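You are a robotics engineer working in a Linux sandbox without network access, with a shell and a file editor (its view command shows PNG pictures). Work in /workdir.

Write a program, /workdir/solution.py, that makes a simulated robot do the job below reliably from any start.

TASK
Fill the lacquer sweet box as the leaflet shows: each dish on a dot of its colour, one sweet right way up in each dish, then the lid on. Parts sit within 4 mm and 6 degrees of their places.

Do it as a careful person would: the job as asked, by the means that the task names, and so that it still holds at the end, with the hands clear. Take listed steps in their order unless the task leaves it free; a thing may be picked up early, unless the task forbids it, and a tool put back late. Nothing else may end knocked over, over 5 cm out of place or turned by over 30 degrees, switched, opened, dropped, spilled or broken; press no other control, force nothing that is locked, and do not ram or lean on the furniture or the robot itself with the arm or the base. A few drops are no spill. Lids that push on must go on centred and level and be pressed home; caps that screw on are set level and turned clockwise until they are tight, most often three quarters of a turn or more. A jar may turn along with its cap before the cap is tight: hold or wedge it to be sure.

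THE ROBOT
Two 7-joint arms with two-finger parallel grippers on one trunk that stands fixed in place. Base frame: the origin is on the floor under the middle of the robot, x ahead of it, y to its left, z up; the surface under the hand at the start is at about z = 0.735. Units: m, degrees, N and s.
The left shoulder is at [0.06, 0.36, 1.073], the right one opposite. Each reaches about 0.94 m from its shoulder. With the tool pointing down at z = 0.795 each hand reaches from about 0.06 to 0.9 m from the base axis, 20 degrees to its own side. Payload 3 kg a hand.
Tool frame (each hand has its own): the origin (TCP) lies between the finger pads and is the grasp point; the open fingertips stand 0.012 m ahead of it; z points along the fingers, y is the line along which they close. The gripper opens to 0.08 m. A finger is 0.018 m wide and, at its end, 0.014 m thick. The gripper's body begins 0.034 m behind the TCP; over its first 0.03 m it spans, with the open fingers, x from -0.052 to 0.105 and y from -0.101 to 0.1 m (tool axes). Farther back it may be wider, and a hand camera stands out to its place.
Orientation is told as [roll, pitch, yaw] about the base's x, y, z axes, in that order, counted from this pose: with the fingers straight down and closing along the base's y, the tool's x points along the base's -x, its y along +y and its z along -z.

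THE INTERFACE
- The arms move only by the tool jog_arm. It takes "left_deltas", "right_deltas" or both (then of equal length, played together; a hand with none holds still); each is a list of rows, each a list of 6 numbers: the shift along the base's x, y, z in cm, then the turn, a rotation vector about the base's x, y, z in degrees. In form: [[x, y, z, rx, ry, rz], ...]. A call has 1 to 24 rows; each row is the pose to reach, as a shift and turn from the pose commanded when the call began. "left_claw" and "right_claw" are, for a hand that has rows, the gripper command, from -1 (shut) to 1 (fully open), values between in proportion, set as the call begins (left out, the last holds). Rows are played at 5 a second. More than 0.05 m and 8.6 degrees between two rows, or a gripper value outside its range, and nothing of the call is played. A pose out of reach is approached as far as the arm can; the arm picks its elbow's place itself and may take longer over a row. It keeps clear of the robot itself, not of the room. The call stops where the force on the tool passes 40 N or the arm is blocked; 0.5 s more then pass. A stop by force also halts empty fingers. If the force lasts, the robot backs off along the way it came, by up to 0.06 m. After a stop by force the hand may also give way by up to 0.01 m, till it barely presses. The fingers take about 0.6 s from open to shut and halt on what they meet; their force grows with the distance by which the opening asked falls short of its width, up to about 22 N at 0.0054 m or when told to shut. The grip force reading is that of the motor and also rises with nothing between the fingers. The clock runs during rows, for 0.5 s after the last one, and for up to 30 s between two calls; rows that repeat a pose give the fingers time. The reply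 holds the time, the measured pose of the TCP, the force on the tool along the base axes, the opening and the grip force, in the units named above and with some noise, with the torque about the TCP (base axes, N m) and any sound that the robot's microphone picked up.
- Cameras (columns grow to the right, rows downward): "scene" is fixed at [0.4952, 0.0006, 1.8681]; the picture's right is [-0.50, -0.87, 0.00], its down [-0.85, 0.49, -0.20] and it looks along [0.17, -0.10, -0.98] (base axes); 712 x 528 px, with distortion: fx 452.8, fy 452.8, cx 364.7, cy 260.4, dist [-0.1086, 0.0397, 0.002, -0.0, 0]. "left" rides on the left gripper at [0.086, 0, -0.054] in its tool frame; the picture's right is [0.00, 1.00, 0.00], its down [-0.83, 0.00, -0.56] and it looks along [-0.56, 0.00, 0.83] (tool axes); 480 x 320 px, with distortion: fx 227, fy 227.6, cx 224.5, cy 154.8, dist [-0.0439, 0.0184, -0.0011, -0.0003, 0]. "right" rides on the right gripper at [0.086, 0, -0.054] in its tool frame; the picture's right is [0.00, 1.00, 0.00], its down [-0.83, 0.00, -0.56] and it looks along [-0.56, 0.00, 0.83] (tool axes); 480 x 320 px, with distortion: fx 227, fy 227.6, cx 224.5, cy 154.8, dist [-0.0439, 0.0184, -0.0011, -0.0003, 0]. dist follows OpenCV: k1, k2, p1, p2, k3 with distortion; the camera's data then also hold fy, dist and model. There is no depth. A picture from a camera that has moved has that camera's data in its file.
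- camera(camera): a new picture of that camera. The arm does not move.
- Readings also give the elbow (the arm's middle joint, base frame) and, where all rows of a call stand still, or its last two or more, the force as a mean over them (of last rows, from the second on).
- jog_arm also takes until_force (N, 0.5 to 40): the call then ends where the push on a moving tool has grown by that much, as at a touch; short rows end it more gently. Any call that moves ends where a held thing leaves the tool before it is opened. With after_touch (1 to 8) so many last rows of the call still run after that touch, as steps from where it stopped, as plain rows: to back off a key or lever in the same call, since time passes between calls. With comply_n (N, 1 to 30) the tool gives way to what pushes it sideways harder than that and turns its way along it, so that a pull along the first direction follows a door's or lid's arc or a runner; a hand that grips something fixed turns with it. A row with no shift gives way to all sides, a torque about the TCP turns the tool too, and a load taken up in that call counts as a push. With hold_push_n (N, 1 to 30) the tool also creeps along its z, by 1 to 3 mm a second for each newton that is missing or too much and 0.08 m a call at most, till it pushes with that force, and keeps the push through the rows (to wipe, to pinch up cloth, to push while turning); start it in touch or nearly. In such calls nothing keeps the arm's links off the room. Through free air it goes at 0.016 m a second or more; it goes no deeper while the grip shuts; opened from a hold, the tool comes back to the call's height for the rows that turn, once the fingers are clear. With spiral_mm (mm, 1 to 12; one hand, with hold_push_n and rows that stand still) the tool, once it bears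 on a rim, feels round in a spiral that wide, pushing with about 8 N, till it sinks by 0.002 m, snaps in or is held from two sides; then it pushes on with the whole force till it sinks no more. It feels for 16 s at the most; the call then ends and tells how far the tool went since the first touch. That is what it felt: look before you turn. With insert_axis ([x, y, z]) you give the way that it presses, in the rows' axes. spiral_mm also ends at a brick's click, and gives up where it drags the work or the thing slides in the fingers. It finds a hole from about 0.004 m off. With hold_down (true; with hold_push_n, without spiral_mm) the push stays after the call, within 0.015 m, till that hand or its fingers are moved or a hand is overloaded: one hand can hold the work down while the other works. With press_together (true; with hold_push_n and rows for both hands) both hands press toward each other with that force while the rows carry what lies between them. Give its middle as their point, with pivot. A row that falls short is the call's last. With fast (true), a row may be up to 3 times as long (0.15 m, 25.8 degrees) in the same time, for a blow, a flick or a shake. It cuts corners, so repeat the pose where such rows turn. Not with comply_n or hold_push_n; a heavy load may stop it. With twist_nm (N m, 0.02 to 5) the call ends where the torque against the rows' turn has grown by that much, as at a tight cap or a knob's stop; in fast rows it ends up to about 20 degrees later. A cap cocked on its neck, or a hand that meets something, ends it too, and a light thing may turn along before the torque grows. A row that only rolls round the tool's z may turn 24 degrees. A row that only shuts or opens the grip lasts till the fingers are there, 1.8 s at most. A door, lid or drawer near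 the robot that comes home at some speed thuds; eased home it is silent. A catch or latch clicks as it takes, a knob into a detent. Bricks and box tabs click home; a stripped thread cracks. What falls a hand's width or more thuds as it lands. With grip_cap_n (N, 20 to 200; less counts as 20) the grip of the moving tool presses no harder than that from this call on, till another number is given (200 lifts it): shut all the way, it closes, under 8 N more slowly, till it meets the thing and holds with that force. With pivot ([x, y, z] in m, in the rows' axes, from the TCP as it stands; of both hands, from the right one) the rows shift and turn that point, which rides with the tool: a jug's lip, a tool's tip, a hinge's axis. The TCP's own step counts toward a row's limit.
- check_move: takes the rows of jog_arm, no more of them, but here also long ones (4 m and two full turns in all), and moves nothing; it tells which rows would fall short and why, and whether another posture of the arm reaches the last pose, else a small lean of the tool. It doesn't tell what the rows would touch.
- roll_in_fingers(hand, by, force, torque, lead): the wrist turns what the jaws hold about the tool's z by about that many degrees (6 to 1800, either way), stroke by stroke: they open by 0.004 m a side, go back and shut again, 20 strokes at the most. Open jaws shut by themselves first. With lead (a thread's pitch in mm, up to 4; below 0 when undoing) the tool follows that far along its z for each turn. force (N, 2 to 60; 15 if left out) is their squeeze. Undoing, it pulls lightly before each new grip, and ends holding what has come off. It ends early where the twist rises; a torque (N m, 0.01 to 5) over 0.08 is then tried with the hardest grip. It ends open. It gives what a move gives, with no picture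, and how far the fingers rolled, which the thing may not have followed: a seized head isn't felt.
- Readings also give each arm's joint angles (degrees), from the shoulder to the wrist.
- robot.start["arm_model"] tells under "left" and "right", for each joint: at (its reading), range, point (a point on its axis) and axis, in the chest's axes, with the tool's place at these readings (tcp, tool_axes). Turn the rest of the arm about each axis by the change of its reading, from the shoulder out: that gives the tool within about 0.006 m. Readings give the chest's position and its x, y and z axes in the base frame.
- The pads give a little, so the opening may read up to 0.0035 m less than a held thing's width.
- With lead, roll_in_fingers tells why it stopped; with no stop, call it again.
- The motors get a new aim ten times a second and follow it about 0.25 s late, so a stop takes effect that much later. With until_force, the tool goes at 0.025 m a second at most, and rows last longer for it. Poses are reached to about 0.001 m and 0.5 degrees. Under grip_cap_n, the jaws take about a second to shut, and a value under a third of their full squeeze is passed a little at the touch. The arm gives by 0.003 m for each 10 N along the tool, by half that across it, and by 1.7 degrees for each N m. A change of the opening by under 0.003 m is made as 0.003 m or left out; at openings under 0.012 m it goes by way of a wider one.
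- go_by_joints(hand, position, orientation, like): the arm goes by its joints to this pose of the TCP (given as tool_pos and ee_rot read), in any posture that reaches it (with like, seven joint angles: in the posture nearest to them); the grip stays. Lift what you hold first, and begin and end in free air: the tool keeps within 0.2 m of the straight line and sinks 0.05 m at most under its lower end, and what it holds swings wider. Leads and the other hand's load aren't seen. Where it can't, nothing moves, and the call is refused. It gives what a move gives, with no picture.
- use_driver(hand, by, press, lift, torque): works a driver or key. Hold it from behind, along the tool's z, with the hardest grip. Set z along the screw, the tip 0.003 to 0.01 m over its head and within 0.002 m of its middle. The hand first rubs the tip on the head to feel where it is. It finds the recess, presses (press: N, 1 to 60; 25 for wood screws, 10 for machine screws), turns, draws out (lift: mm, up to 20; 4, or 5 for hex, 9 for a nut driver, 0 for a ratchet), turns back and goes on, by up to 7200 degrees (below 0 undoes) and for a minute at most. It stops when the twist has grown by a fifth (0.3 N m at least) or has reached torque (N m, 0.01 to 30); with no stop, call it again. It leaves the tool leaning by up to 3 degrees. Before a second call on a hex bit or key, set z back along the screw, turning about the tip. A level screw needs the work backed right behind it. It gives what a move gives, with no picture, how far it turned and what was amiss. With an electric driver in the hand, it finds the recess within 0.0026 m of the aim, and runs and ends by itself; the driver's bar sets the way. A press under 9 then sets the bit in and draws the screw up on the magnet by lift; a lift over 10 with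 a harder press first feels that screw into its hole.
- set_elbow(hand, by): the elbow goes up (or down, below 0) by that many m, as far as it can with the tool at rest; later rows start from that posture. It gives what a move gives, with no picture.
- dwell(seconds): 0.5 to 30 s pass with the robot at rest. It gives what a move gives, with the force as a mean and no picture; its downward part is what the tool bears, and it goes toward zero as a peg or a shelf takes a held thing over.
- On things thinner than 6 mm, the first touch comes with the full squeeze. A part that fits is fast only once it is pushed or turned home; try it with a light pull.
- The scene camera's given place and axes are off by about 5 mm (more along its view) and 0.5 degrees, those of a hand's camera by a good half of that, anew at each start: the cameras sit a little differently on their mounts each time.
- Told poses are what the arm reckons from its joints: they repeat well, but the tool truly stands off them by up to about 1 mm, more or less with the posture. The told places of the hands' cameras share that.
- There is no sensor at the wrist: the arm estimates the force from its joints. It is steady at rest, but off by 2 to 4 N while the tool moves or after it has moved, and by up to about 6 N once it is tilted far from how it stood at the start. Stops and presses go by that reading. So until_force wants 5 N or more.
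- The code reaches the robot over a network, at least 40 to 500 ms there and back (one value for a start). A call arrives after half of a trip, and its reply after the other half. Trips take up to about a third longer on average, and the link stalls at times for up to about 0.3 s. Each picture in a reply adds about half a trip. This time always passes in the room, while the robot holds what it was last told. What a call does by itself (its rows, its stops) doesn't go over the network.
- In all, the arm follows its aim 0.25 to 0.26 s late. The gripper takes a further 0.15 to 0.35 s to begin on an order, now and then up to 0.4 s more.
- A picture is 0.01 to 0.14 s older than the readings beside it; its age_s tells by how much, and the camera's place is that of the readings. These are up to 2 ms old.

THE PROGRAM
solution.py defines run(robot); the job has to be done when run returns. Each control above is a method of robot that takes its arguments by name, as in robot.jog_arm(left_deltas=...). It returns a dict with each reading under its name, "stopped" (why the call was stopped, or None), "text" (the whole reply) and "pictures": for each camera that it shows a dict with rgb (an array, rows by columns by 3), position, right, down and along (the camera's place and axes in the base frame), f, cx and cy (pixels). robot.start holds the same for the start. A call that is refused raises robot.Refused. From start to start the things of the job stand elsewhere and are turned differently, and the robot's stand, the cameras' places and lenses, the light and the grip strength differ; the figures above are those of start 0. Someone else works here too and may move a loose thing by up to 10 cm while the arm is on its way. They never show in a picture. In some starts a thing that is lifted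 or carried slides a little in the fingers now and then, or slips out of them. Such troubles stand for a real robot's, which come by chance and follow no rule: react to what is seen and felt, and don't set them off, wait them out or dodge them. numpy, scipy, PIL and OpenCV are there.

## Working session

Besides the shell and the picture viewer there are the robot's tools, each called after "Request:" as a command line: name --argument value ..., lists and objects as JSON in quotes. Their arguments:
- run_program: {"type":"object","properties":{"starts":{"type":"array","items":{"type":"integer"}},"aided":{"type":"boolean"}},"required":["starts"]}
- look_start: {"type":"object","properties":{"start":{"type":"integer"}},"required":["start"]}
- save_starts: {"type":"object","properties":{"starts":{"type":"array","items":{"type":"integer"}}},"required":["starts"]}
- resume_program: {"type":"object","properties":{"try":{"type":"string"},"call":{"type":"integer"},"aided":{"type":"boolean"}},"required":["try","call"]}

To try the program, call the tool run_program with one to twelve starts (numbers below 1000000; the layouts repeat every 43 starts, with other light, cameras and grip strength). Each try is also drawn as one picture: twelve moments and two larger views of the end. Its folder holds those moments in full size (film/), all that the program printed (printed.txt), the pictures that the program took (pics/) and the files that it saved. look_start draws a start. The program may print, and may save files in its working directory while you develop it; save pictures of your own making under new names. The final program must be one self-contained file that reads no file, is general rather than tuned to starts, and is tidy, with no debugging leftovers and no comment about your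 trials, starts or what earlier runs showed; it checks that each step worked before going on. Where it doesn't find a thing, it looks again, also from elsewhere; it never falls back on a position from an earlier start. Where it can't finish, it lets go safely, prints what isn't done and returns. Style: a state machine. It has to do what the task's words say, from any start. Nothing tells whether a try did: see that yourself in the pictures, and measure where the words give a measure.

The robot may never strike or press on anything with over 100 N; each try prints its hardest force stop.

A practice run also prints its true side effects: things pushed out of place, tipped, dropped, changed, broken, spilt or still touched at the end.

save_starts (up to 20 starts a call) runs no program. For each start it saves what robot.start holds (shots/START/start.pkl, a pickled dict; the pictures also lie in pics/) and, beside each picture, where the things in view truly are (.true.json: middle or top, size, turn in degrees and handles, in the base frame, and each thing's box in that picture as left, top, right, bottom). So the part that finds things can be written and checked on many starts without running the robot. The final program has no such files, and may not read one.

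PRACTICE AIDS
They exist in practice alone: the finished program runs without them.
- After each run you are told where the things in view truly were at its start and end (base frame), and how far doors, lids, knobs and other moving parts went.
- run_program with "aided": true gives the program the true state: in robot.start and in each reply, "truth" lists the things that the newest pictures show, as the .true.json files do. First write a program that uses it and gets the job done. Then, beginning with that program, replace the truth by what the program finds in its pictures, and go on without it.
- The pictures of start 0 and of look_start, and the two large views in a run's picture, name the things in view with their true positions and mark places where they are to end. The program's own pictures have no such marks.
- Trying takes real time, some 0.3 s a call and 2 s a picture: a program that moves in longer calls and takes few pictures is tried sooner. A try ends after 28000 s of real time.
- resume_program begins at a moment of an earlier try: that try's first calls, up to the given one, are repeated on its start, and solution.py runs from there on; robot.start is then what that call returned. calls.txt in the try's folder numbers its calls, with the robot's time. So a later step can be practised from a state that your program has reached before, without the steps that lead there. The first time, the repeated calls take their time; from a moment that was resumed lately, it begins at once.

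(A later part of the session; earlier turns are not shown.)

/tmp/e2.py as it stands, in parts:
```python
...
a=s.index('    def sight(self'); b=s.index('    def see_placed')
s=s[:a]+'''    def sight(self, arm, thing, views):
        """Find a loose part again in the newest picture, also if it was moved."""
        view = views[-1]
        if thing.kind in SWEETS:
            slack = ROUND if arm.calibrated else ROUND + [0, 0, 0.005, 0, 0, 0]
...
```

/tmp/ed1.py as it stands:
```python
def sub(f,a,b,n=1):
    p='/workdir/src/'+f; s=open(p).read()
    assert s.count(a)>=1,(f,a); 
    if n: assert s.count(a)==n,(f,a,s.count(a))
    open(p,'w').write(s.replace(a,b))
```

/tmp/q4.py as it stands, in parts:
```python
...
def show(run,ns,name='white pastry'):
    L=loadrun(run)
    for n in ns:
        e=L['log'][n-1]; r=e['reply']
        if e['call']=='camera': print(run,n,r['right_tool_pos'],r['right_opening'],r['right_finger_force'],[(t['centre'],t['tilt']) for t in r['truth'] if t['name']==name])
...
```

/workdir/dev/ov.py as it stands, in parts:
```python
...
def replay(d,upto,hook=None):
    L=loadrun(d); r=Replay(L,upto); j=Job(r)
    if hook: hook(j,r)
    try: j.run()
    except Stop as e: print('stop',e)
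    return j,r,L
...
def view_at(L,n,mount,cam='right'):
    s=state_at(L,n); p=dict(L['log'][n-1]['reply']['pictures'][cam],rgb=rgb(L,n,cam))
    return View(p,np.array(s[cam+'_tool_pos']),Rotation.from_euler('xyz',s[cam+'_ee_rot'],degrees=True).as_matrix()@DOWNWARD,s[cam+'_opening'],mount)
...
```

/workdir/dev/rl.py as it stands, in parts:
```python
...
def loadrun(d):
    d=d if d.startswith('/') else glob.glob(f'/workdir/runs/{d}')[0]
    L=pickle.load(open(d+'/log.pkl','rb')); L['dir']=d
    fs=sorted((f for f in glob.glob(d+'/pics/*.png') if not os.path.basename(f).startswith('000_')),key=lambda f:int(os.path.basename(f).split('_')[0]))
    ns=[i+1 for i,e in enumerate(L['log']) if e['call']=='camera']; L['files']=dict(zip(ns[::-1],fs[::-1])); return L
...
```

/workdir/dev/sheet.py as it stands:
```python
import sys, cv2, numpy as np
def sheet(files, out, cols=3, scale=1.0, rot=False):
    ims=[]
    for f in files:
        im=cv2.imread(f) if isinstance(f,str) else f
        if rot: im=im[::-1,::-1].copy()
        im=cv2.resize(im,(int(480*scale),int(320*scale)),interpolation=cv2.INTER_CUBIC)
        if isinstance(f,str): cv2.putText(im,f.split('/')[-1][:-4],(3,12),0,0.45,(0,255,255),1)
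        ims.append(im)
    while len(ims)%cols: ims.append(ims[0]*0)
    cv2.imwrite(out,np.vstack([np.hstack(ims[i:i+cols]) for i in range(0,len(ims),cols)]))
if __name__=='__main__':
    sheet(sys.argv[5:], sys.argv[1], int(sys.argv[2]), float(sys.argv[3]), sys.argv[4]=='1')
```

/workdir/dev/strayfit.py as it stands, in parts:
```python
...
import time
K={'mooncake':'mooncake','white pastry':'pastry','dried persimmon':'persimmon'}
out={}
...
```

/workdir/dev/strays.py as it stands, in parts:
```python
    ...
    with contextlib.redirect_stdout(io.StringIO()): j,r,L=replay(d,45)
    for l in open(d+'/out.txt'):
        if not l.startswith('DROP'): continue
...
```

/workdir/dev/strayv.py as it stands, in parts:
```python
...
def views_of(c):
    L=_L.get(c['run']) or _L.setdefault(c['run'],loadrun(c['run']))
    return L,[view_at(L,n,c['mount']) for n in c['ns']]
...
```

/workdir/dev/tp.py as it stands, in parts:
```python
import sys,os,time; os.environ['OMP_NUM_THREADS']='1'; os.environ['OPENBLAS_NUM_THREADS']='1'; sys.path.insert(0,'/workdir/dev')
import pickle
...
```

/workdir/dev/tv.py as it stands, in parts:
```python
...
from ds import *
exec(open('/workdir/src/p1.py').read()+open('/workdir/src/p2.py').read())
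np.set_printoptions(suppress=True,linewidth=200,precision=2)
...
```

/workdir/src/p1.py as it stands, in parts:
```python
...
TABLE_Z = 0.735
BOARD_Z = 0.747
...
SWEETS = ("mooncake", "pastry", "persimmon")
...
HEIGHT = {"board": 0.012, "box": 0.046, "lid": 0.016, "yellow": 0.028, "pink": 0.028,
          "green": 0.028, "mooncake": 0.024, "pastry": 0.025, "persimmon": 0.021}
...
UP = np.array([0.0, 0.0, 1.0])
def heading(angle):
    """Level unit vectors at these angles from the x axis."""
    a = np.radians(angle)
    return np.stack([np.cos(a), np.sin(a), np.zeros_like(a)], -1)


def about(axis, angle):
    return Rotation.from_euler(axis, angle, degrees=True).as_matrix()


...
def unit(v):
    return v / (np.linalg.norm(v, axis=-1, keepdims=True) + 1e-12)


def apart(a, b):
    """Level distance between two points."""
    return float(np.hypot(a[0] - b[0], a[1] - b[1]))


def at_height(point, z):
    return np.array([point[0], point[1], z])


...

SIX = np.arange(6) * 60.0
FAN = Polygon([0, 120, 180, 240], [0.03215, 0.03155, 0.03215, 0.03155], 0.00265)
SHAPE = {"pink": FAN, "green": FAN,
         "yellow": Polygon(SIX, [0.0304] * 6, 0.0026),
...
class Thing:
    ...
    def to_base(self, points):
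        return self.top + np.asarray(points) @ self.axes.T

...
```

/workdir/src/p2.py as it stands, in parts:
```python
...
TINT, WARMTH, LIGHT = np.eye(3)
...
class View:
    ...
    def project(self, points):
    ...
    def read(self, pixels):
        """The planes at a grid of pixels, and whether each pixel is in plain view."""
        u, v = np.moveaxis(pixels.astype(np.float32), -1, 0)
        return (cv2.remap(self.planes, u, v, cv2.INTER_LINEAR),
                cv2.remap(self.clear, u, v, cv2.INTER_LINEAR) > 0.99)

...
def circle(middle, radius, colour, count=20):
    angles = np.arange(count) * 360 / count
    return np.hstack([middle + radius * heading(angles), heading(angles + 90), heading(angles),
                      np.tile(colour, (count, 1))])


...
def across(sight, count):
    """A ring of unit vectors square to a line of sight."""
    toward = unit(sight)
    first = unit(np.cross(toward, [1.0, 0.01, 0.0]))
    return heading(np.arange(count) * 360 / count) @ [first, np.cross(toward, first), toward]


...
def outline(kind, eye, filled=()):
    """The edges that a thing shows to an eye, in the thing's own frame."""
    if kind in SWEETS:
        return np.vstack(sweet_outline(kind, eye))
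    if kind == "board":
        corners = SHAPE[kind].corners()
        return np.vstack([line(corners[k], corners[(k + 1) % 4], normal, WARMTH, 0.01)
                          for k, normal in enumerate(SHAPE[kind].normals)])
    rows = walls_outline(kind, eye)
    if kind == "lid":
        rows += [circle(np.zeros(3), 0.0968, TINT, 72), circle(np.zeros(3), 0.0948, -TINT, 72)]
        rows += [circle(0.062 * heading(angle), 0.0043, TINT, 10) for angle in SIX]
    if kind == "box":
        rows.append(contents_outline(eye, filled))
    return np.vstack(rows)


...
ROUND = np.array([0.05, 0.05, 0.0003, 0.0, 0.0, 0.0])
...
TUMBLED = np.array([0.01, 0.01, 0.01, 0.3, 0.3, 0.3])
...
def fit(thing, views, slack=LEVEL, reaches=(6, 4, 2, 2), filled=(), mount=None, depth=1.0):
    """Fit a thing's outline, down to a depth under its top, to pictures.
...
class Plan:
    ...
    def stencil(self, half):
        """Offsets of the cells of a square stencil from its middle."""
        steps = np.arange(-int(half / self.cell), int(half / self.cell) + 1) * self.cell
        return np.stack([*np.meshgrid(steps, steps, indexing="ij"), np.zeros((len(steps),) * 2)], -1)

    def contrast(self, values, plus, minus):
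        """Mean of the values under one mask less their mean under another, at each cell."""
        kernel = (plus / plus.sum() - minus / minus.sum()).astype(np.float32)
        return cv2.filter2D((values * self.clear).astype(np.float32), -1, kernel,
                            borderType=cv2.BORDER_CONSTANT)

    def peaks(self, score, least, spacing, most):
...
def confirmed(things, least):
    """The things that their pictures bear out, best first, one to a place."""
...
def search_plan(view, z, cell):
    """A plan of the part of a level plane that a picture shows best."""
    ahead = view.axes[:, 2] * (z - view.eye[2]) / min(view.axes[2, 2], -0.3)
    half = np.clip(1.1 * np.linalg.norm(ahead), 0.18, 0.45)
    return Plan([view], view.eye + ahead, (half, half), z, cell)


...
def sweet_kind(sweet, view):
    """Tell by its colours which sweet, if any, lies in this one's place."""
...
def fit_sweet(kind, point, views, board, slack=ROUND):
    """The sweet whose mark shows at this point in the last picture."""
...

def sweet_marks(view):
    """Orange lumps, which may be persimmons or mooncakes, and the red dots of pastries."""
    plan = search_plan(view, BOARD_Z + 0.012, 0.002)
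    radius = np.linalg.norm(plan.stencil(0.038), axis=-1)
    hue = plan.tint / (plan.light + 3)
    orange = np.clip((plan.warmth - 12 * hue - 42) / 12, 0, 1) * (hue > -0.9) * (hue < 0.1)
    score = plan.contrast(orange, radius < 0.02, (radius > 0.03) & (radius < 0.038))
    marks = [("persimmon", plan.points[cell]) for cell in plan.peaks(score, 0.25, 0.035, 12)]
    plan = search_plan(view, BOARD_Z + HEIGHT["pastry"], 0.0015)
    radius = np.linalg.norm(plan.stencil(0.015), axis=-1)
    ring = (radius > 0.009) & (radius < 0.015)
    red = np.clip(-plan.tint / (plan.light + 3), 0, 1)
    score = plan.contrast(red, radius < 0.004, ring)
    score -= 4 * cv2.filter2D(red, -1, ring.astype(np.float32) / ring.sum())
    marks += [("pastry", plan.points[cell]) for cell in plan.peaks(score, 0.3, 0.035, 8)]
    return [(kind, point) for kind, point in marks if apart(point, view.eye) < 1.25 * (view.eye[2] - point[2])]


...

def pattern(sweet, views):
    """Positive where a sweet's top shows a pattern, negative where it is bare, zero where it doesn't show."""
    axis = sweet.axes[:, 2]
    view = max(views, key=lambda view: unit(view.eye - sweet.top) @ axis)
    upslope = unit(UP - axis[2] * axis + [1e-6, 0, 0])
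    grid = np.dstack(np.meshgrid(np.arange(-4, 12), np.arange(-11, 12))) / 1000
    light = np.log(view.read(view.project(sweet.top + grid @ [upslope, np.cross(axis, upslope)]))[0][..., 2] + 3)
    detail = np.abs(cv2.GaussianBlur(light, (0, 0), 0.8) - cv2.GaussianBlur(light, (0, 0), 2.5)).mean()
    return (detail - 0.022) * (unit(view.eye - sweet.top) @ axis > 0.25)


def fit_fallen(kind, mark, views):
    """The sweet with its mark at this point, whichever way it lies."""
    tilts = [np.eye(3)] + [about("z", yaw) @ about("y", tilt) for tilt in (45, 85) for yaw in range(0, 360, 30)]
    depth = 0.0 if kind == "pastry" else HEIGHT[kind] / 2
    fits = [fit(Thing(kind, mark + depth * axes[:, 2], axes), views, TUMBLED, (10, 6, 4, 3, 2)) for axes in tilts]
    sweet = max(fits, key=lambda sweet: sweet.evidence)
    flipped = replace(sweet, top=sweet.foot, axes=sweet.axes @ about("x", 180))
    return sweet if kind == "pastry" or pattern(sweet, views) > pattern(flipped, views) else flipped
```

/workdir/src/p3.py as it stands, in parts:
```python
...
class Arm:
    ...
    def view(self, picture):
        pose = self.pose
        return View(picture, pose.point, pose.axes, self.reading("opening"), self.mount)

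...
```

View /tmp/a.png

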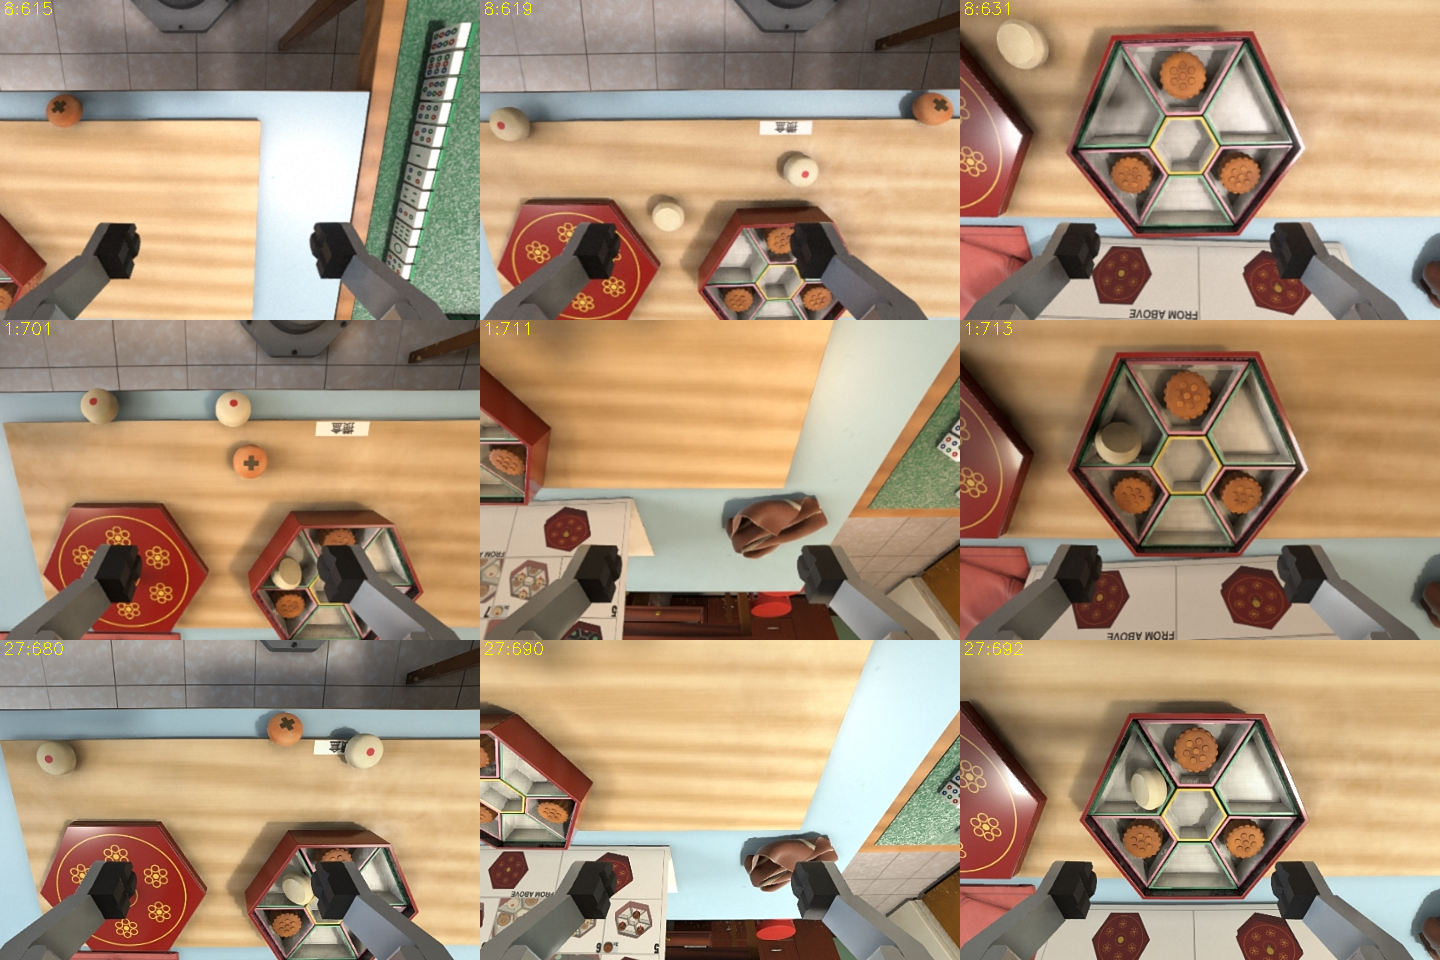

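```bash
cd /workdir/dev && cat strayv.py strayfit.py; cat > /tmp/t3.py <<'EOF'
import sys; sys.path.insert(0,'/workdir/dev')
from ov import *
import re
for s in (1,5,8,13,20,22,27,33):
    L=loadrun(f'040_start{s}')
    txt=open(L['dir']+'/out.txt').read()
    import io,contextlib
    with contextlib.redirect_stdout(io.StringIO()): j,r,_=replay(f'040_start{s}',12)
    mount=j.right.mount
    pickle.dump(mount,open(f'/tmp/mount_040_{s}.pkl','wb'))
    P,D,W=[],[],[]
    for n in list(L['files'])[:150:2]:
        e=L['log'][n-1]
        if 'right' not in e['reply']['pictures']: continue
        v=view_at(L,n,mount); T=e['reply']['truth']; T=T['things'] if isinstance(T,dict) else T
        sweets=[np.array(q['centre']) for q in T if q['name'] in('mooncake','white pastry','dried persimmon')]
        def col(p,r):
            disc=np.sqrt(np.linspace(0.01,1,8))[:,None,None]*across(v.eye-p,16)
            pl,cl=v.read(v.project(p+r*disc))
            if cl.mean()<0.95 or unit(v.eye-p)[2]<0.7: return None
            t,w,l=pl[cl].T; return [np.median(w),np.median(t/(l+3)),np.median(l)]
        for q in T:
            if 'centre' not in q: continue
            p=np.array(q['centre'])
            if q['name']=='white pastry': P.append(col(p,0.016))
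            if 'dish' in q['name'] and all(apart(p,x)>0.05 for x in sweets): D.append(col(p,0.016))
        for dx,dy in((-0.1,0.15),(0,0.2),(-0.06,-0.16),(0.05,0.3)): W.append(col(at_height(j.box.top+[dx,dy,0],0.747),0.016))
    for nm,A in(('pastry',P),('dish',D),('wood',W)):
        A=np.array([a for a in A if a]); print(s,nm,len(A),*[np.percentile(A[:,k],[3,50,97]) for k in range(3)])
EOF
python /tmp/t3.py
```

```text
from ov import *
cases=pickle.load(open('strays.pkl','rb')); _L={}
def views_of(c):
    L=_L.get(c['run']) or _L.setdefault(c['run'],loadrun(c['run']))
    return L,[view_at(L,n,c['mount']) for n in c['ns']]
def crops(c,k=2,h=36,thing=None,which=None):
    L,V=views_of(c); out=[]
    for n,v in list(zip(c['ns'],V))[:which]:
        im=rgb(L,n,'right')[...,::-1]; p=v.project(c['centre']); s=np.linalg.norm(v.eye-c['centre'])/0.23*k
        M=np.array([[s,0,h*k-s*p[0]],[0,s,h*k-s*p[1]]]); im=cv2.warpAffine(np.ascontiguousarray(im),M,(2*h*k,2*h*k),flags=cv2.INTER_CUBIC)
        if thing is not None:
            rows=outline(thing.kind,thing.to_own(v.eye))
            for q in v.project(thing.to_base(rows[:48,:3])): cv2.circle(im,tuple((M@[*q,1]).round().astype(int).tolist()),1,(0,255,0),-1)
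            cv2.circle(im,tuple((M@[*v.project(thing.top),1]).round().astype(int).tolist()),2,(255,0,0),-1)
        out.append(im)
    return out
if __name__=='__main__':
    rows=[]
    for i,c in enumerate(cases):
        if len(c['ns'])<5: continue
        ims=crops(c,1.5 if 0 else 2,28,None,3); cv2.putText(ims[0],f"{i} t{c['tilt']}",(2,12),0,0.45,(0,255,255),1); rows.append(np.hstack(ims))
    while len(rows)%4: rows.append(rows[0]*0)
    cv2.imwrite('/tmp/a.png',np.vstack([np.hstack(rows[i:i+4]) for i in range(0,len(rows),4)]))
from strayv import *
import time
K={'mooncake':'mooncake','white pastry':'pastry','dried persimmon':'persimmon'}
out={}
for i,c in enumerate(cases):
    if len(c['ns'])<5 or i%2!=int(sys.argv[1]): continue
    L,V=views_of(c); V=V[1:]; t0=time.time()
    known=[Thing(K[n],np.array(p)+0.012*UP) for n,p,t in c['others']]
    P=[p for p in crossings(c['kind'],V,known) if apart(p,c['centre'])<0.03]
    if not P: print(i,c['kind'],c['tilt'],'no mark'); continue
    s=fit_fallen(c['kind'],P[0],V); o=replace(s,top=s.foot,axes=s.axes@about('x',180))
    print(i,c['kind'],c['tilt'],f"tilt {np.degrees(np.arccos(s.axes[2,2])):.0f} m {s.match:.2f} err",np.round(1000*(s.middle-c['centre'])).astype(int).tolist(),'mark',np.round(1000*(P[0]-c['centre'])).astype(int).tolist(),round(pattern(s,V),3),round(pattern(o,V),3),f'{time.time()-t0:.1f}s')
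    box=Thing('box',*c['box']); board=Thing('board',*c['board']); r=Replay(L,0); j=Job(r); j.box,j.board=box,board; j.done={(DOTS[k][0],k) for k in range(7)}; j.loose=[s]; t0=time.time()
    p=plan_righting(j.right,j.room(),s)
    print(i,c['kind'],c['tilt'],'      slot',j.dish_under(s),p and (p.grip.name,round(p.grip.closed,4),'dz',round(1000*(p.pick.point[2]-TIP-s.middle[2])),np.round(p.pick.angles).tolist(),np.round(p.place.angles).tolist(),np.round(p.place.point,2).tolist(),round(replace(s,axes=p.place.axes@p.pick.axes.T@s.axes).tilt)),f'{time.time()-t0:.1f}s')
    out[i]=(s.kind,s.top,s.axes)
pickle.dump(out,open(f'/tmp/sf{sys.argv[1]}.pkl','wb'))
1 pastry 66 [22.5  29.2  37.14] [0.03 0.07 0.11] [25.51 53.8  64.86]
1 dish 36 [14.71 21.72 22.87] [0.01 0.01 0.03] [30.75 47.59 55.81]
1 wood 102 [35.08 43.99 45.88] [-0.09 -0.06 -0.03] [32.29 45.89 53.17]
5 pastry 63 [19.75 24.56 30.26] [0.03 0.05 0.06] [38.27 53.64 61.55]
5 dish 70 [13.6  17.05 17.99] [-0.01 -0.01  0.  ] [35.69 47.62 60.61]
5 wood 86 [31.03 39.52 41.72] [-0.12 -0.06 -0.05] [34.37 43.79 50.43]
8 pastry 64 [13.11 18.85 21.68] [0.04 0.07 0.15] [44.25 63.65 70.49]
8 dish 80 [3.4  7.73 8.89] [-0.03 -0.02  0.  ] [38.59 62.49 74.27]
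8 wood 94 [26.17 28.88 33.75] [-0.06 -0.04  0.  ] [42.05 56.71 63.27]
13 pastry 73 [20.06 23.5  59.31] [-0.76  0.03  0.07] [26.3  57.96 66.28]
13 dish 46 [ 1.39 11.47 12.8 ] [-0.06 -0.03 -0.01] [28.26 60.19 75.5 ]
13 wood 97 [31.24 33.31 39.37] [-0.12 -0.07 -0.05] [33.81 53.09 59.56]
20 pastry 22 [ 8.89 22.39 29.51] [0.01 0.11 0.23] [42.38 65.28 72.99]
20 dish 59 [ 5.55 14.28 17.17] [-0.03  0.02  0.11] [39.16 66.43 74.29]
20 wood 69 [24.5  31.63 41.09] [-0.08  0.03  0.23] [44.05 61.11 65.47]
22 pastry 28 [12.45 17.13 19.54] [0.07 0.09 0.14] [51.48 61.35 70.77]
22 dish 102 [0.63 6.41 7.75] [0.01 0.03 0.04] [43.79 67.73 75.74]
22 wood 86 [23.77 26.82 32.51] [-0.01  0.02  0.11] [42.58 59.5  65.03]
27 pastry 77 [17.01 18.89 22.8 ] [0.15 0.16 0.2 ] [39.11 58.89 65.96]
27 dish 56 [3.53 8.27 9.41] [0.06 0.09 0.09] [47.16 61.72 73.64]
27 wood 101 [27.48 29.41 34.71] [0.04 0.06 0.07] [37.91 53.09 61.1 ]
33 pastry 17 [21.67 24.23 24.98] [0.08 0.09 0.1 ] [36.96 53.51 58.31]
33 dish 75 [ 8.64 13.39 14.79] [0.05 0.06 0.07] [41.55 58.29 68.84]
33 wood 69 [28.72 35.   40.56] [-0.03  0.01  0.04] [31.98 51.61 57.06]
```

```bash
cd /workdir/dev && cat > /tmp/t4.py <<'EOF'
import sys; sys.path.insert(0,'/workdir/dev')
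from ov import *
def cream_marks(view,show=None):
    plan = search_plan(view, BOARD_Z + 0.02, 0.002)
    radius = np.linalg.norm(plan.stencil(0.036), axis=-1)
    hue = cv2.blur(plan.tint / (plan.light + 3),(3,3))
    wood = plan.clear & (plan.warmth > 22) & (plan.warmth < 50) & (np.abs(hue) < 0.3)
    w0,h0=np.median(plan.warmth[wood]),np.median(hue[wood])
    cream = np.exp(-((plan.warmth - w0 + 10) / 8) ** 2 - ((hue - h0 - 0.12) / 0.08) ** 2)
    score = plan.contrast(cream, radius < 0.016, (radius > 0.028) & (radius < 0.036))
    if show is not None: show.append(cv2.resize(np.dstack([cream*plan.clear*255,np.clip(score,0,1)*255,plan.light*plan.clear*1.5]).astype(np.uint8),(320,320)))
    return [(plan.points[c],score[c]) for c in plan.peaks(score, 0.15, 0.035, 8)]
if __name__=='__main__':
  ims=[]
  for s,ns in ((8,(619,631,625,678)),(1,(701,713,707,856)),(27,(680,692,686,738)),(5,(680,692,795,805)),(13,(756,768,815,827))):
    L=loadrun(f'040_start{s}'); mount=pickle.load(open(f'/tmp/mount_040_{s}.pkl','rb'))
    for n in ns:
        n=min(L['files'],key=lambda k:abs(k-n))
        v=view_at(L,n,mount); T=L['log'][n-1]['reply']['truth']; T=T['things'] if isinstance(T,dict) else T
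        P=[np.array(q['centre']) for q in T if q['name']=='white pastry']
        M=cream_marks(v,ims)
        print(s,n,[(round(float(sc),2),int(1000*min([np.linalg.norm(np.cross(q-v.eye,unit(p-v.eye))) for q in P]+[1]))) for p,sc in M],len(P))
  sheet(ims,'/tmp/a.png',4,1)
EOF
python /tmp/t4.py
```

```text
8 619 [(0.88, 7), (0.58, 7), (0.5, 2), (0.27, 125), (0.23, 125), (0.22, 150), (0.21, 81), (0.17, 140)] 3
8 631 [(0.94, 5), (0.47, 220), (0.32, 223), (0.28, 205), (0.27, 208), (0.24, 161), (0.22, 214), (0.19, 227)] 3
8 625 [(0.79, 7), (0.6, 233), (0.56, 5), (0.49, 227), (0.37, 218), (0.34, 220), (0.27, 203), (0.25, 174)] 3
8 678 [(0.82, 4), (0.24, 56), (0.22, 63)] 3
1 701 [(0.54, 2), (0.53, 73), (0.49, 3), (0.4, 11), (0.3, 33), (0.17, 176)] 3
1 713 [(0.54, 6), (0.35, 99), (0.23, 68), (0.18, 80), (0.17, 121)] 3
1 707 [(0.47, 7), (0.36, 96), (0.25, 29), (0.25, 65), (0.19, 118), (0.18, 117), (0.17, 85), (0.16, 117)] 3
1 856 [(0.55, 8), (0.45, 59), (0.31, 34), (0.29, 13), (0.28, 71), (0.17, 226), (0.16, 186)] 3
27 680 [(0.65, 5), (0.59, 13), (0.51, 6), (0.26, 75), (0.25, 21)] 3
27 692 [(0.7, 4), (0.23, 192), (0.16, 179), (0.16, 194), (0.16, 92)] 3
27 686 [(0.69, 5), (0.35, 176), (0.27, 218), (0.22, 213), (0.17, 179), (0.15, 95)] 3
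27 738 [(0.55, 11), (0.52, 7), (0.25, 71), (0.24, 20), (0.17, 157)] 3
5 680 [(0.52, 4), (0.51, 2), (0.36, 8), (0.34, 85), (0.33, 35), (0.18, 171)] 3
5 692 [(0.45, 6), (0.22, 111), (0.19, 23)] 3
5 795 [(0.86, 3)] 3
5 805 [(0.66, 10), (0.48, 7), (0.44, 3), (0.22, 108)] 3
13 756 [(0.63, 5), (0.52, 6), (0.24, 95), (0.22, 61)] 3
13 768 [(0.63, 180), (0.6, 4), (0.32, 173), (0.21, 183), (0.2, 173), (0.19, 166), (0.18, 177), (0.16, 124)] 3
13 815 [(0.67, 22), (0.47, 21), (0.28, 7)] 3
13 827 [(0.65, 4), (0.56, 2), (0.43, 6), (0.28, 180), (0.22, 29), (0.15, 154)] 3
```

View /tmp/a.png

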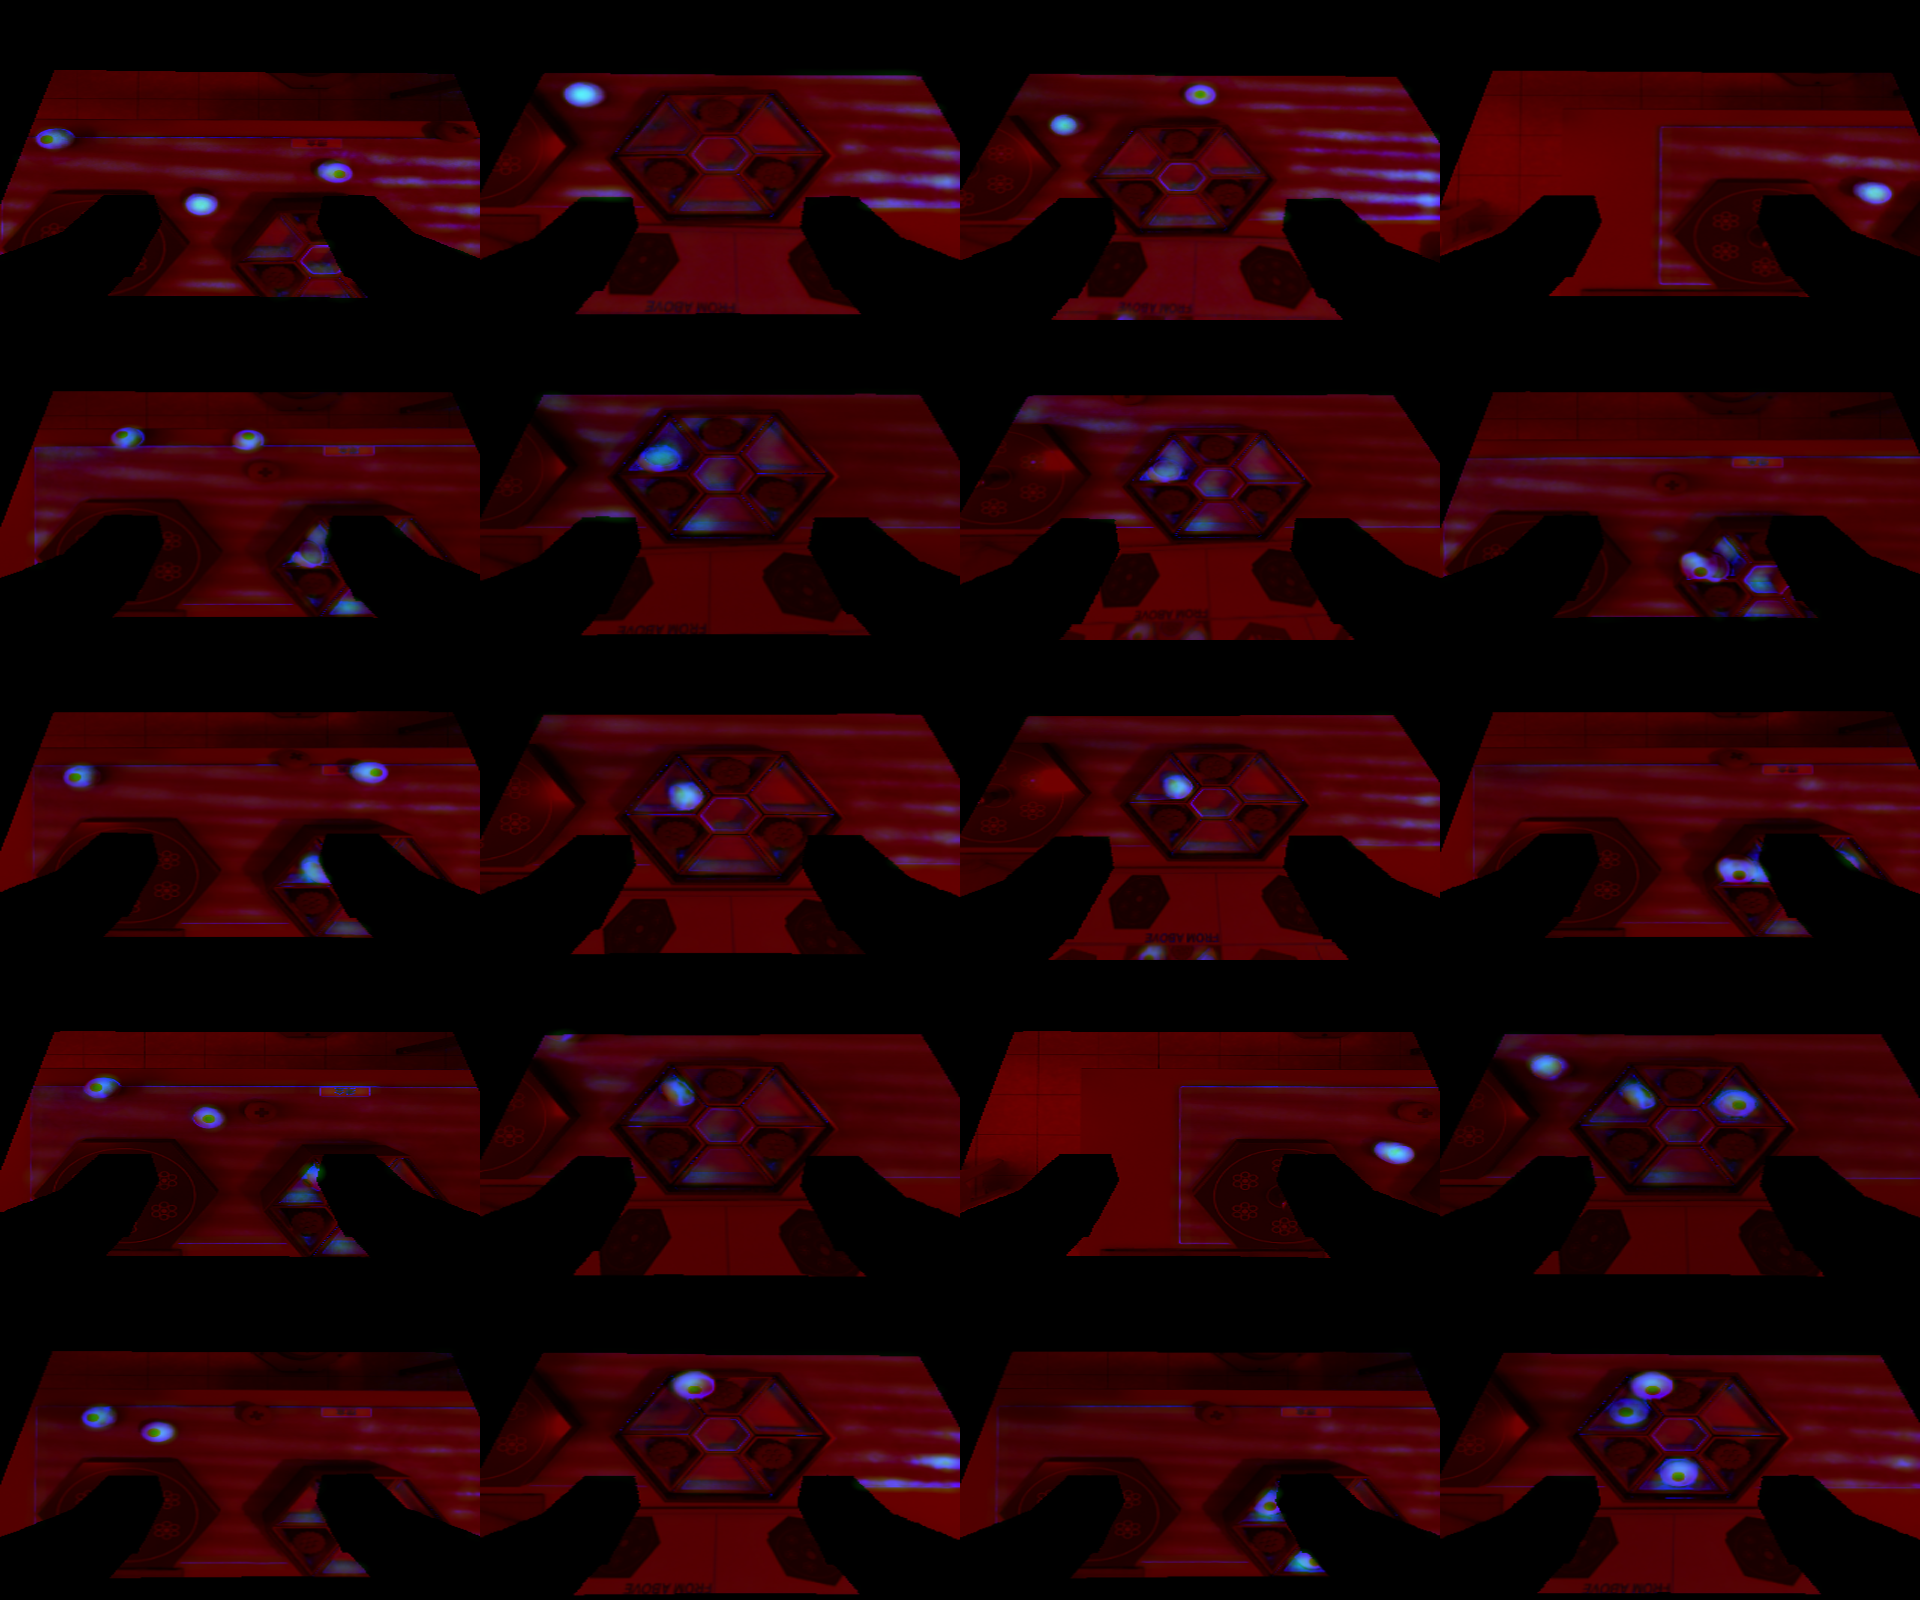

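```bash
cd /workdir && awk '/== press_flat \(call 591/,/== search \(call 596/' runs/040_start13/out.txt | cut -c1-200; awk '/== press_flat \(call 605/,/== search \(call 610/' runs/040_start13/out.txt | cut -c1-200;  awk '/== press_flat \(call 703/,/== search \(call 708/' runs/040_start13/out.txt | cut -c1-200; echo; awk '/== press_flat \(call 700/,/== search \(call 720/' runs/040_start5/out.txt | cut -c1-200; cd dev; grep camera ../runs/040_start13/out.txt | awk '$1>582&&$1<606{printf $1" "}';  grep camera ../runs/040_start5/out.txt | awk '$1>692&&$1<716{printf $1" "}'
```

```text
== press_flat (call 591)
== nudge (call 591)
592 t=1175.1 r [0.7204, -0.0607, 0.8448] [0.0, -0.2, 47.6] F[-1.4, 0.3, 1.3] o=0.0 g=29.5
593 t=1176.6 r [0.7214, -0.0607, 0.8427] [0.1, 0.0, 24.3] F[-2.0, 1.0, 0.6] o=0.0 g=28.8
594 t=1178.8 r [0.721, -0.0612, 0.8206] [0.1, 0.0, 24.4] F[-1.9, 0.2, 0.8] o=0.0 g=29.6
595 t=1180.5 r [0.7214, -0.0615, 0.8148] [0.2, 0.0, 24.4] F[-2.0, 0.9, 4.4] o=0.0 g=29.9
596 t=1183.7 r [0.7239, -0.0633, 0.8151] [0.2, -0.1, 24.5] F[-2.1, -0.3, 0.9] o=0.0 g=29.6 STOP stopped in row 12 (right hand): the force on the tool changed by as much as was asked; the
setback: a fallen mooncake leaned in a dish
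== search (call 596)
== press_flat (call 605)
== nudge (call 605)
606 t=1205.9 r [0.7228, -0.0634, 0.8451] [0.2, -0.3, 47.8] F[-1.6, -0.3, 0.5] o=0.0 g=29.3
607 t=1207.4 r [0.7213, -0.0608, 0.8422] [-0.1, -0.1, 24.4] F[-0.6, -1.0, 1.5] o=0.0 g=29.1
608 t=1209.6 r [0.7213, -0.061, 0.8208] [-0.1, -0.1, 24.5] F[-1.8, 0.7, 1.7] o=0.0 g=29.7
609 t=1211.5 r [0.7213, -0.0606, 0.8148] [0.0, -0.2, 24.0] F[-0.8, 0.5, 3.8] o=0.0 g=29.2
610 t=1214.4 r [0.7235, -0.063, 0.8147] [0.3, -0.2, 24.0] F[-2.7, 0.4, 2.4] o=0.0 g=29.7 STOP stopped in row 10 (right hand): the force on the tool changed by as much as was asked; the
setback: a fallen mooncake leaned in a dish
== search (call 610)
== press_flat (call 703)
== nudge (call 703)
704 t=1420.6 r [0.7244, -0.0657, 0.8435] [-0.1, -0.3, 47.4] F[-1.4, -0.2, -0.4] o=0.0 g=19.1
705 t=1422.2 r [0.7234, -0.0634, 0.8403] [-0.1, 0.1, 24.2] F[-1.2, 1.2, 1.0] o=0.0 g=19.0
706 t=1424.5 r [0.7228, -0.0639, 0.8176] [-0.1, 0.1, 24.3] F[-1.4, 0.8, 1.3] o=0.0 g=18.9
707 t=1426.3 r [0.7237, -0.0643, 0.8102] [-0.1, 0.1, 23.8] F[-1.3, 0.4, 1.7] o=0.0 g=18.7
708 t=1431.0 r [0.7265, -0.0719, 0.7942] [-0.1, 0.1, 23.8] F[-1.7, 0.8, 1.2] o=0.0 g=18.9
setback: a fallen mooncake leaned in a dish
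== search (call 708)

== press_flat (call 700)
== nudge (call 700)
701 t=1331.1 r [0.7457, -0.2365, 0.846] [-0.1, -0.4, 33.7] F[-1.2, 1.1, -0.4] o=0.0 g=25.5
702 t=1332.6 r [0.7448, -0.2337, 0.8436] [0.1, 0.2, 10.3] F[0.4, 0.2, 1.4] o=0.0 g=24.9
703 t=1334.6 r [0.7445, -0.2345, 0.822] [0.1, 0.2, 10.4] F[-0.2, 0.7, -0.4] o=0.0 g=25.0
704 t=1336.5 r [0.7446, -0.2347, 0.8138] [-0.2, -0.2, 10.4] F[-1.1, -0.6, 0.1] o=0.0 g=24.6
705 t=1341.1 r [0.7569, -0.2347, 0.803] [-0.2, -0.2, 10.4] F[-1.3, 0.8, 7.8] o=0.0 g=25.3
706 t=1343.7 r [0.7596, -0.2343, 0.797] [-0.2, -0.2, 10.4] F[-2.3, 0.2, 11.4] o=0.0 g=24.7
setback: a fallen pastry leaned in a dish
== search (call 706)
707 t=1345.2 r [0.7583, -0.235, 0.8309] [-0.2, -0.2, 10.4] F[-0.2, 0.4, -0.6] o=0.0 g=24.9
708 camera right
709 t=1346.4 r [0.758, -0.2351, 0.8378] [-0.2, -0.2, 10.4] F[0.2, 0.3, -1.2] o=0.0 g=25.3
710 t=1347.5 r [0.7626, -0.2412, 0.8608] [-0.1, -0.1, 9.6] F[0.2, -0.5, 1.3] o=0.08 g=0.2
711 camera right
712 t=1350.9 r [0.7624, -0.2412, 0.86] [0.0, 0.1, 99.5] F[0.4, 0.4, -1.2] o=0.08 g=0.1
713 camera right
714 t=1354.3 r [0.7624, -0.2417, 0.8601] [0.4, 0.1, -170.2] F[0.1, -0.2, -1.1] o=0.08 g=0.1
715 camera right
   fallen ['pastry [0.7567, -0.2438, 0.7804] yaw -123.7 tilt 62.7 m 0.75 sh 1.00 | true [0.75, -0.234, 0.775] yaw -125.0 tilt 66 err [0.6, -0.5, -0.4]']
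== choose (call 715)
== press_flat (call 715)
== nudge (call 715)
716 t=1360.3 r [0.7524, -0.235, 0.8416] [-0.2, 0.0, 33.5] F[-0.4, -0.3, -0.1] o=0.0 g=24.7
717 t=1361.8 r [0.7499, -0.234, 0.8389] [-0.1, 0.0, 10.3] F[0.3, 0.1, 0.4] o=0.0 g=24.9
718 t=1363.8 r [0.7505, -0.2342, 0.8169] [-0.1, 0.0, 10.4] F[1.0, 0.9, 0.0] o=0.0 g=25.1
719 t=1365.5 r [0.7504, -0.2341, 0.8094] [-0.1, 0.0, 10.4] F[1.1, 0.3, -0.4] o=0.0 g=24.7
720 t=1369.7 r [0.759, -0.2347, 0.7985] [-0.1, -0.1, 10.4] F[-0.5, 1.1, 6.6] o=0.0 g=24.7
setback: a fallen pastry leaned in a dish
== search (call 720)
585 587 589 591 599 601 603 605 694 696 698 700 708 711 713 715 
```

```bash
cd /workdir/dev && cat > /tmp/e.py <<'EOF'
exec(open('/tmp/ed1.py').read())
s=open('/workdir/src/p2.py').read()
a=s.index('def sweet_marks(view):'); b=s.index('def pattern(sweet')
s=s[:a]+'''def steep_peaks(view, plan, score, least):
    points = [plan.points[cell] for cell in plan.peaks(score, least, 0.035, 12)]
    return [point for point in points if apart(point, view.eye) < 1.25 * (view.eye[2] - point[2])]


def lumps(kind, view):
    """Where lumps of a sweet's colour show: orange, or for a pastry a cream that is paler than the wood."""
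    plan = search_plan(view, BOARD_Z + 0.012, 0.002)
    hue = plan.tint / (plan.light + 3)
    values = np.clip((plan.warmth - 12 * hue - 42) / 12, 0, 1) * (hue > -0.9) * (hue < 0.1)
    wood = plan.clear & (np.abs(plan.warmth - 36) < 14) & (np.abs(hue) < 0.3)
    if kind == "pastry" and wood.any():
        values = np.exp(-((plan.warmth - np.median(plan.warmth[wood]) + 10) / 8) ** 2
                        - ((cv2.blur(hue, (3, 3)) - np.median(hue[wood]) - 0.12) / 0.08) ** 2)
    radius = np.linalg.norm(plan.stencil(0.038), axis=-1)
    return steep_peaks(view, plan, plan.contrast(values, radius < 0.02, (radius > 0.03) & (radius < 0.038)), 0.25)


def red_dots(view):
    plan = search_plan(view, BOARD_Z + HEIGHT["pastry"], 0.0015)
    radius = np.linalg.norm(plan.stencil(0.015), axis=-1)
    ring = (radius > 0.009) & (radius < 0.015)
    red = np.clip(-plan.tint / (plan.light + 3), 0, 1)
    score = plan.contrast(red, radius < 0.004, ring) - 4 * cv2.filter2D(red, -1, ring.astype(np.float32) / ring.sum())
    return steep_peaks(view, plan, score, 0.3)


def find_sweets(view, board, slack=ROUND):
    found = []
    for guess, points in (("persimmon", lumps("persimmon", view)), ("pastry", red_dots(view))):
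        for point in points:
            sweet = fit_sweet(guess, point, [view], board, slack)
            kind = sweet_kind(sweet, view)
            if kind == "mooncake" and guess == "persimmon":
                found.append(fit_sweet(kind, sweet.middle, [view], board, slack))
            elif kind == guess:
                found.append(sweet)
    return confirmed(found, 0.45)


def crossings(kind, views, things):
    """Points where several pictures agree on a lump that no known sweet or flower on the lid explains, best first."""
    known = [thing.middle for thing in things if thing.kind in SWEETS]
    known += [flower for thing in things if thing.kind == "lid" for flower in thing.to_base(FLOWERS)]
    rays = [(view.eye, unit(point - view.eye)) for view in views for point in lumps(kind, view)]
    rays = [(eye, way) for eye, way in rays
            if all(np.linalg.norm(np.cross(point - eye, way)) > 0.014 for point in known)]
    if not rays:
        return []
    eyes, ways = map(np.array, zip(*rays))
    heights = np.arange(TABLE_Z + 0.012, 0.82, 0.002)[:, None, None]
    points = (eyes + ways * (heights - eyes[:, 2:]) / ways[:, 2:]).reshape(-1, 3)
    misses = np.linalg.norm(np.cross(points[:, None] - eyes, ways), axis=-1)
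    votes = np.exp(-(misses / 0.008) ** 2).sum(1)
    kept = []
    for point in points[np.argsort(-votes)][:(votes > 1.5).sum()]:
        if all(apart(point, other) > 0.04 for other in kept):
            kept.append(point)
    return kept


'''+s[b:]
a=s.index('def fit_fallen(')
s=s[:a]+'''def fit_fallen(kind, middle, views):
    """The sweet that lies at this point, whichever way up."""
    tilts = [np.eye(3)] + [about("z", yaw) @ about("y", tilt) for tilt in (45, 85) for yaw in range(0, 360, 30)]
    fits = [fit(Thing(kind, middle + HEIGHT[kind] / 2 * axes[:, 2], axes), views, TUMBLED, (10, 6, 4, 3, 2))
            for axes in tilts]
    sweet = max(fits, key=lambda sweet: sweet.evidence)
    flipped = replace(sweet, top=sweet.foot, axes=sweet.axes @ about("x", 180))
    return fit(max(sweet, flipped, key=lambda sweet: pattern(sweet, views)), views, TUMBLED, (3, 2))
'''
open('/workdir/src/p2.py','w').write(s)
sub('p2.py','circle(0.062 * heading(angle), 0.0043, TINT, 10) for angle in SIX]','circle(flower, 0.0043, TINT, 10) for flower in FLOWERS]')
sub('p1.py','''SIX = np.arange(6) * 60.0
''','''SIX = np.arange(6) * 60.0
FLOWERS = 0.062 * heading(SIX)      # painted on the lid
''')
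EOF
python /tmp/e.py; cat > /tmp/t5.py <<'EOF'
import sys; sys.path.insert(0,'/workdir/dev')
from strayv import *
import time
K={'mooncake':'mooncake','white pastry':'pastry','dried persimmon':'persimmon'}
for i,c in enumerate(cases):
    if len(c['ns'])<5 or i%2!=int(sys.argv[1]) or c['kind']!=sys.argv[2]: continue
    L,V=views_of(c); V=V[1:]; t0=time.time()
    known=[Thing(K[n],np.array(p)+0.012*UP) for n,p,t in c['others']]
    A=crossings(c['kind'],V,known)
    for k,p in enumerate(A):
        if apart(p,c['centre'])>0.07: continue
        s=fit_fallen(c['kind'],p,V); o=replace(s,top=s.foot,axes=s.axes@about('x',180))
        print(i,c['kind'],c['tilt'],round(c['centre'][2],3),'TRUE ' if apart(p,c['centre'])<0.03 else 'false',k,f"tilt {s.tilt:.0f} m {s.match:.2f} err",np.round(1000*(s.middle-c['centre'])).astype(int).tolist(),'mark',np.round(1000*(p-c['centre'])).astype(int).tolist(),round(pattern(s,V),3),round(pattern(o,V),3),f'{time.time()-t0:.1f}s',flush=True)
    if not any(apart(p,c['centre'])<0.03 for p in A): print(i,c['kind'],c['tilt'],'no mark')
EOF
(python /tmp/t5.py 0 pastry > /tmp/o0 & python /tmp/t5.py 1 pastry > /tmp/o1; wait); sort -n /tmp/o0 /tmp/o1
```

```text
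1 pastry 60 0.779 TRUE  0 tilt 60 m 0.74 err [0, 0, 1] mark [-1, 3, 8] 0.02 -0.0 1.1s
3 pastry 85 0.799 TRUE  0 tilt 96 m 0.62 err [-2, 0, 1] mark [1, -3, -2] 0.078 -0.008 1.1s
8 pastry 21 0.793 TRUE  0 tilt 21 m 0.88 err [0, 0, 0] mark [1, 4, 4] 0.026 -0.0 1.1s
9 pastry 55 0.778 TRUE  0 tilt 55 m 0.82 err [0, 0, 0] mark [3, 0, 13] 0.024 0.0 1.2s
15 pastry 22 0.799 TRUE  2 tilt 22 m 0.92 err [-1, 0, 0] mark [0, -5, 2] 0.029 -0.0 2.1s
15 pastry 22 0.799 false 1 tilt 101 m 0.18 err [-64, -8, -56] mark [-61, -15, -30] 0.048 -0.0 1.0s
16 pastry 180 0.769 TRUE  1 tilt 124 m 0.61 err [0, 0, 1] mark [-6, 4, -16] 0.0 -0.013 1.1s
18 pastry 56 0.778 TRUE  1 tilt 56 m 0.85 err [0, 0, 0] mark [-4, 0, 9] 0.031 -0.0 1.2s
24 pastry 180 0.759 TRUE  0 tilt 164 m 0.82 err [0, 0, 2] mark [2, 0, 0] -0.0 -0.018 1.1s
25 pastry 169 0.77 TRUE  0 tilt 170 m 0.71 err [-1, 1, 0] mark [-2, -2, 9] 0.0 -0.02 1.1s
29 pastry 30 0.8 TRUE  0 tilt 31 m 0.91 err [0, 0, 0] mark [-4, -4, 5] 0.017 -0.0 1.1s
31 pastry 56 0.778 TRUE  0 tilt 56 m 0.90 err [0, -1, 1] mark [3, -1, 11] 0.028 0.0 1.1s
33 pastry 53 0.778 TRUE  0 tilt 53 m 0.84 err [-1, 0, 0] mark [-1, 1, 5] 0.031 0.0 1.1s
39 pastry 180 0.759 TRUE  0 tilt 170 m 0.91 err [0, -1, 3] mark [1, 0, 12] 0.0 -0.017 1.1s
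41 pastry 28 0.776 TRUE  0 tilt 27 m 0.89 err [1, 0, 0] mark [-2, 3, -3] 0.02 0.0 1.1s
43 pastry 47 0.778 TRUE  0 tilt 47 m 0.91 err [0, 0, 0] mark [0, -1, 1] 0.032 -0.0 1.1s
```

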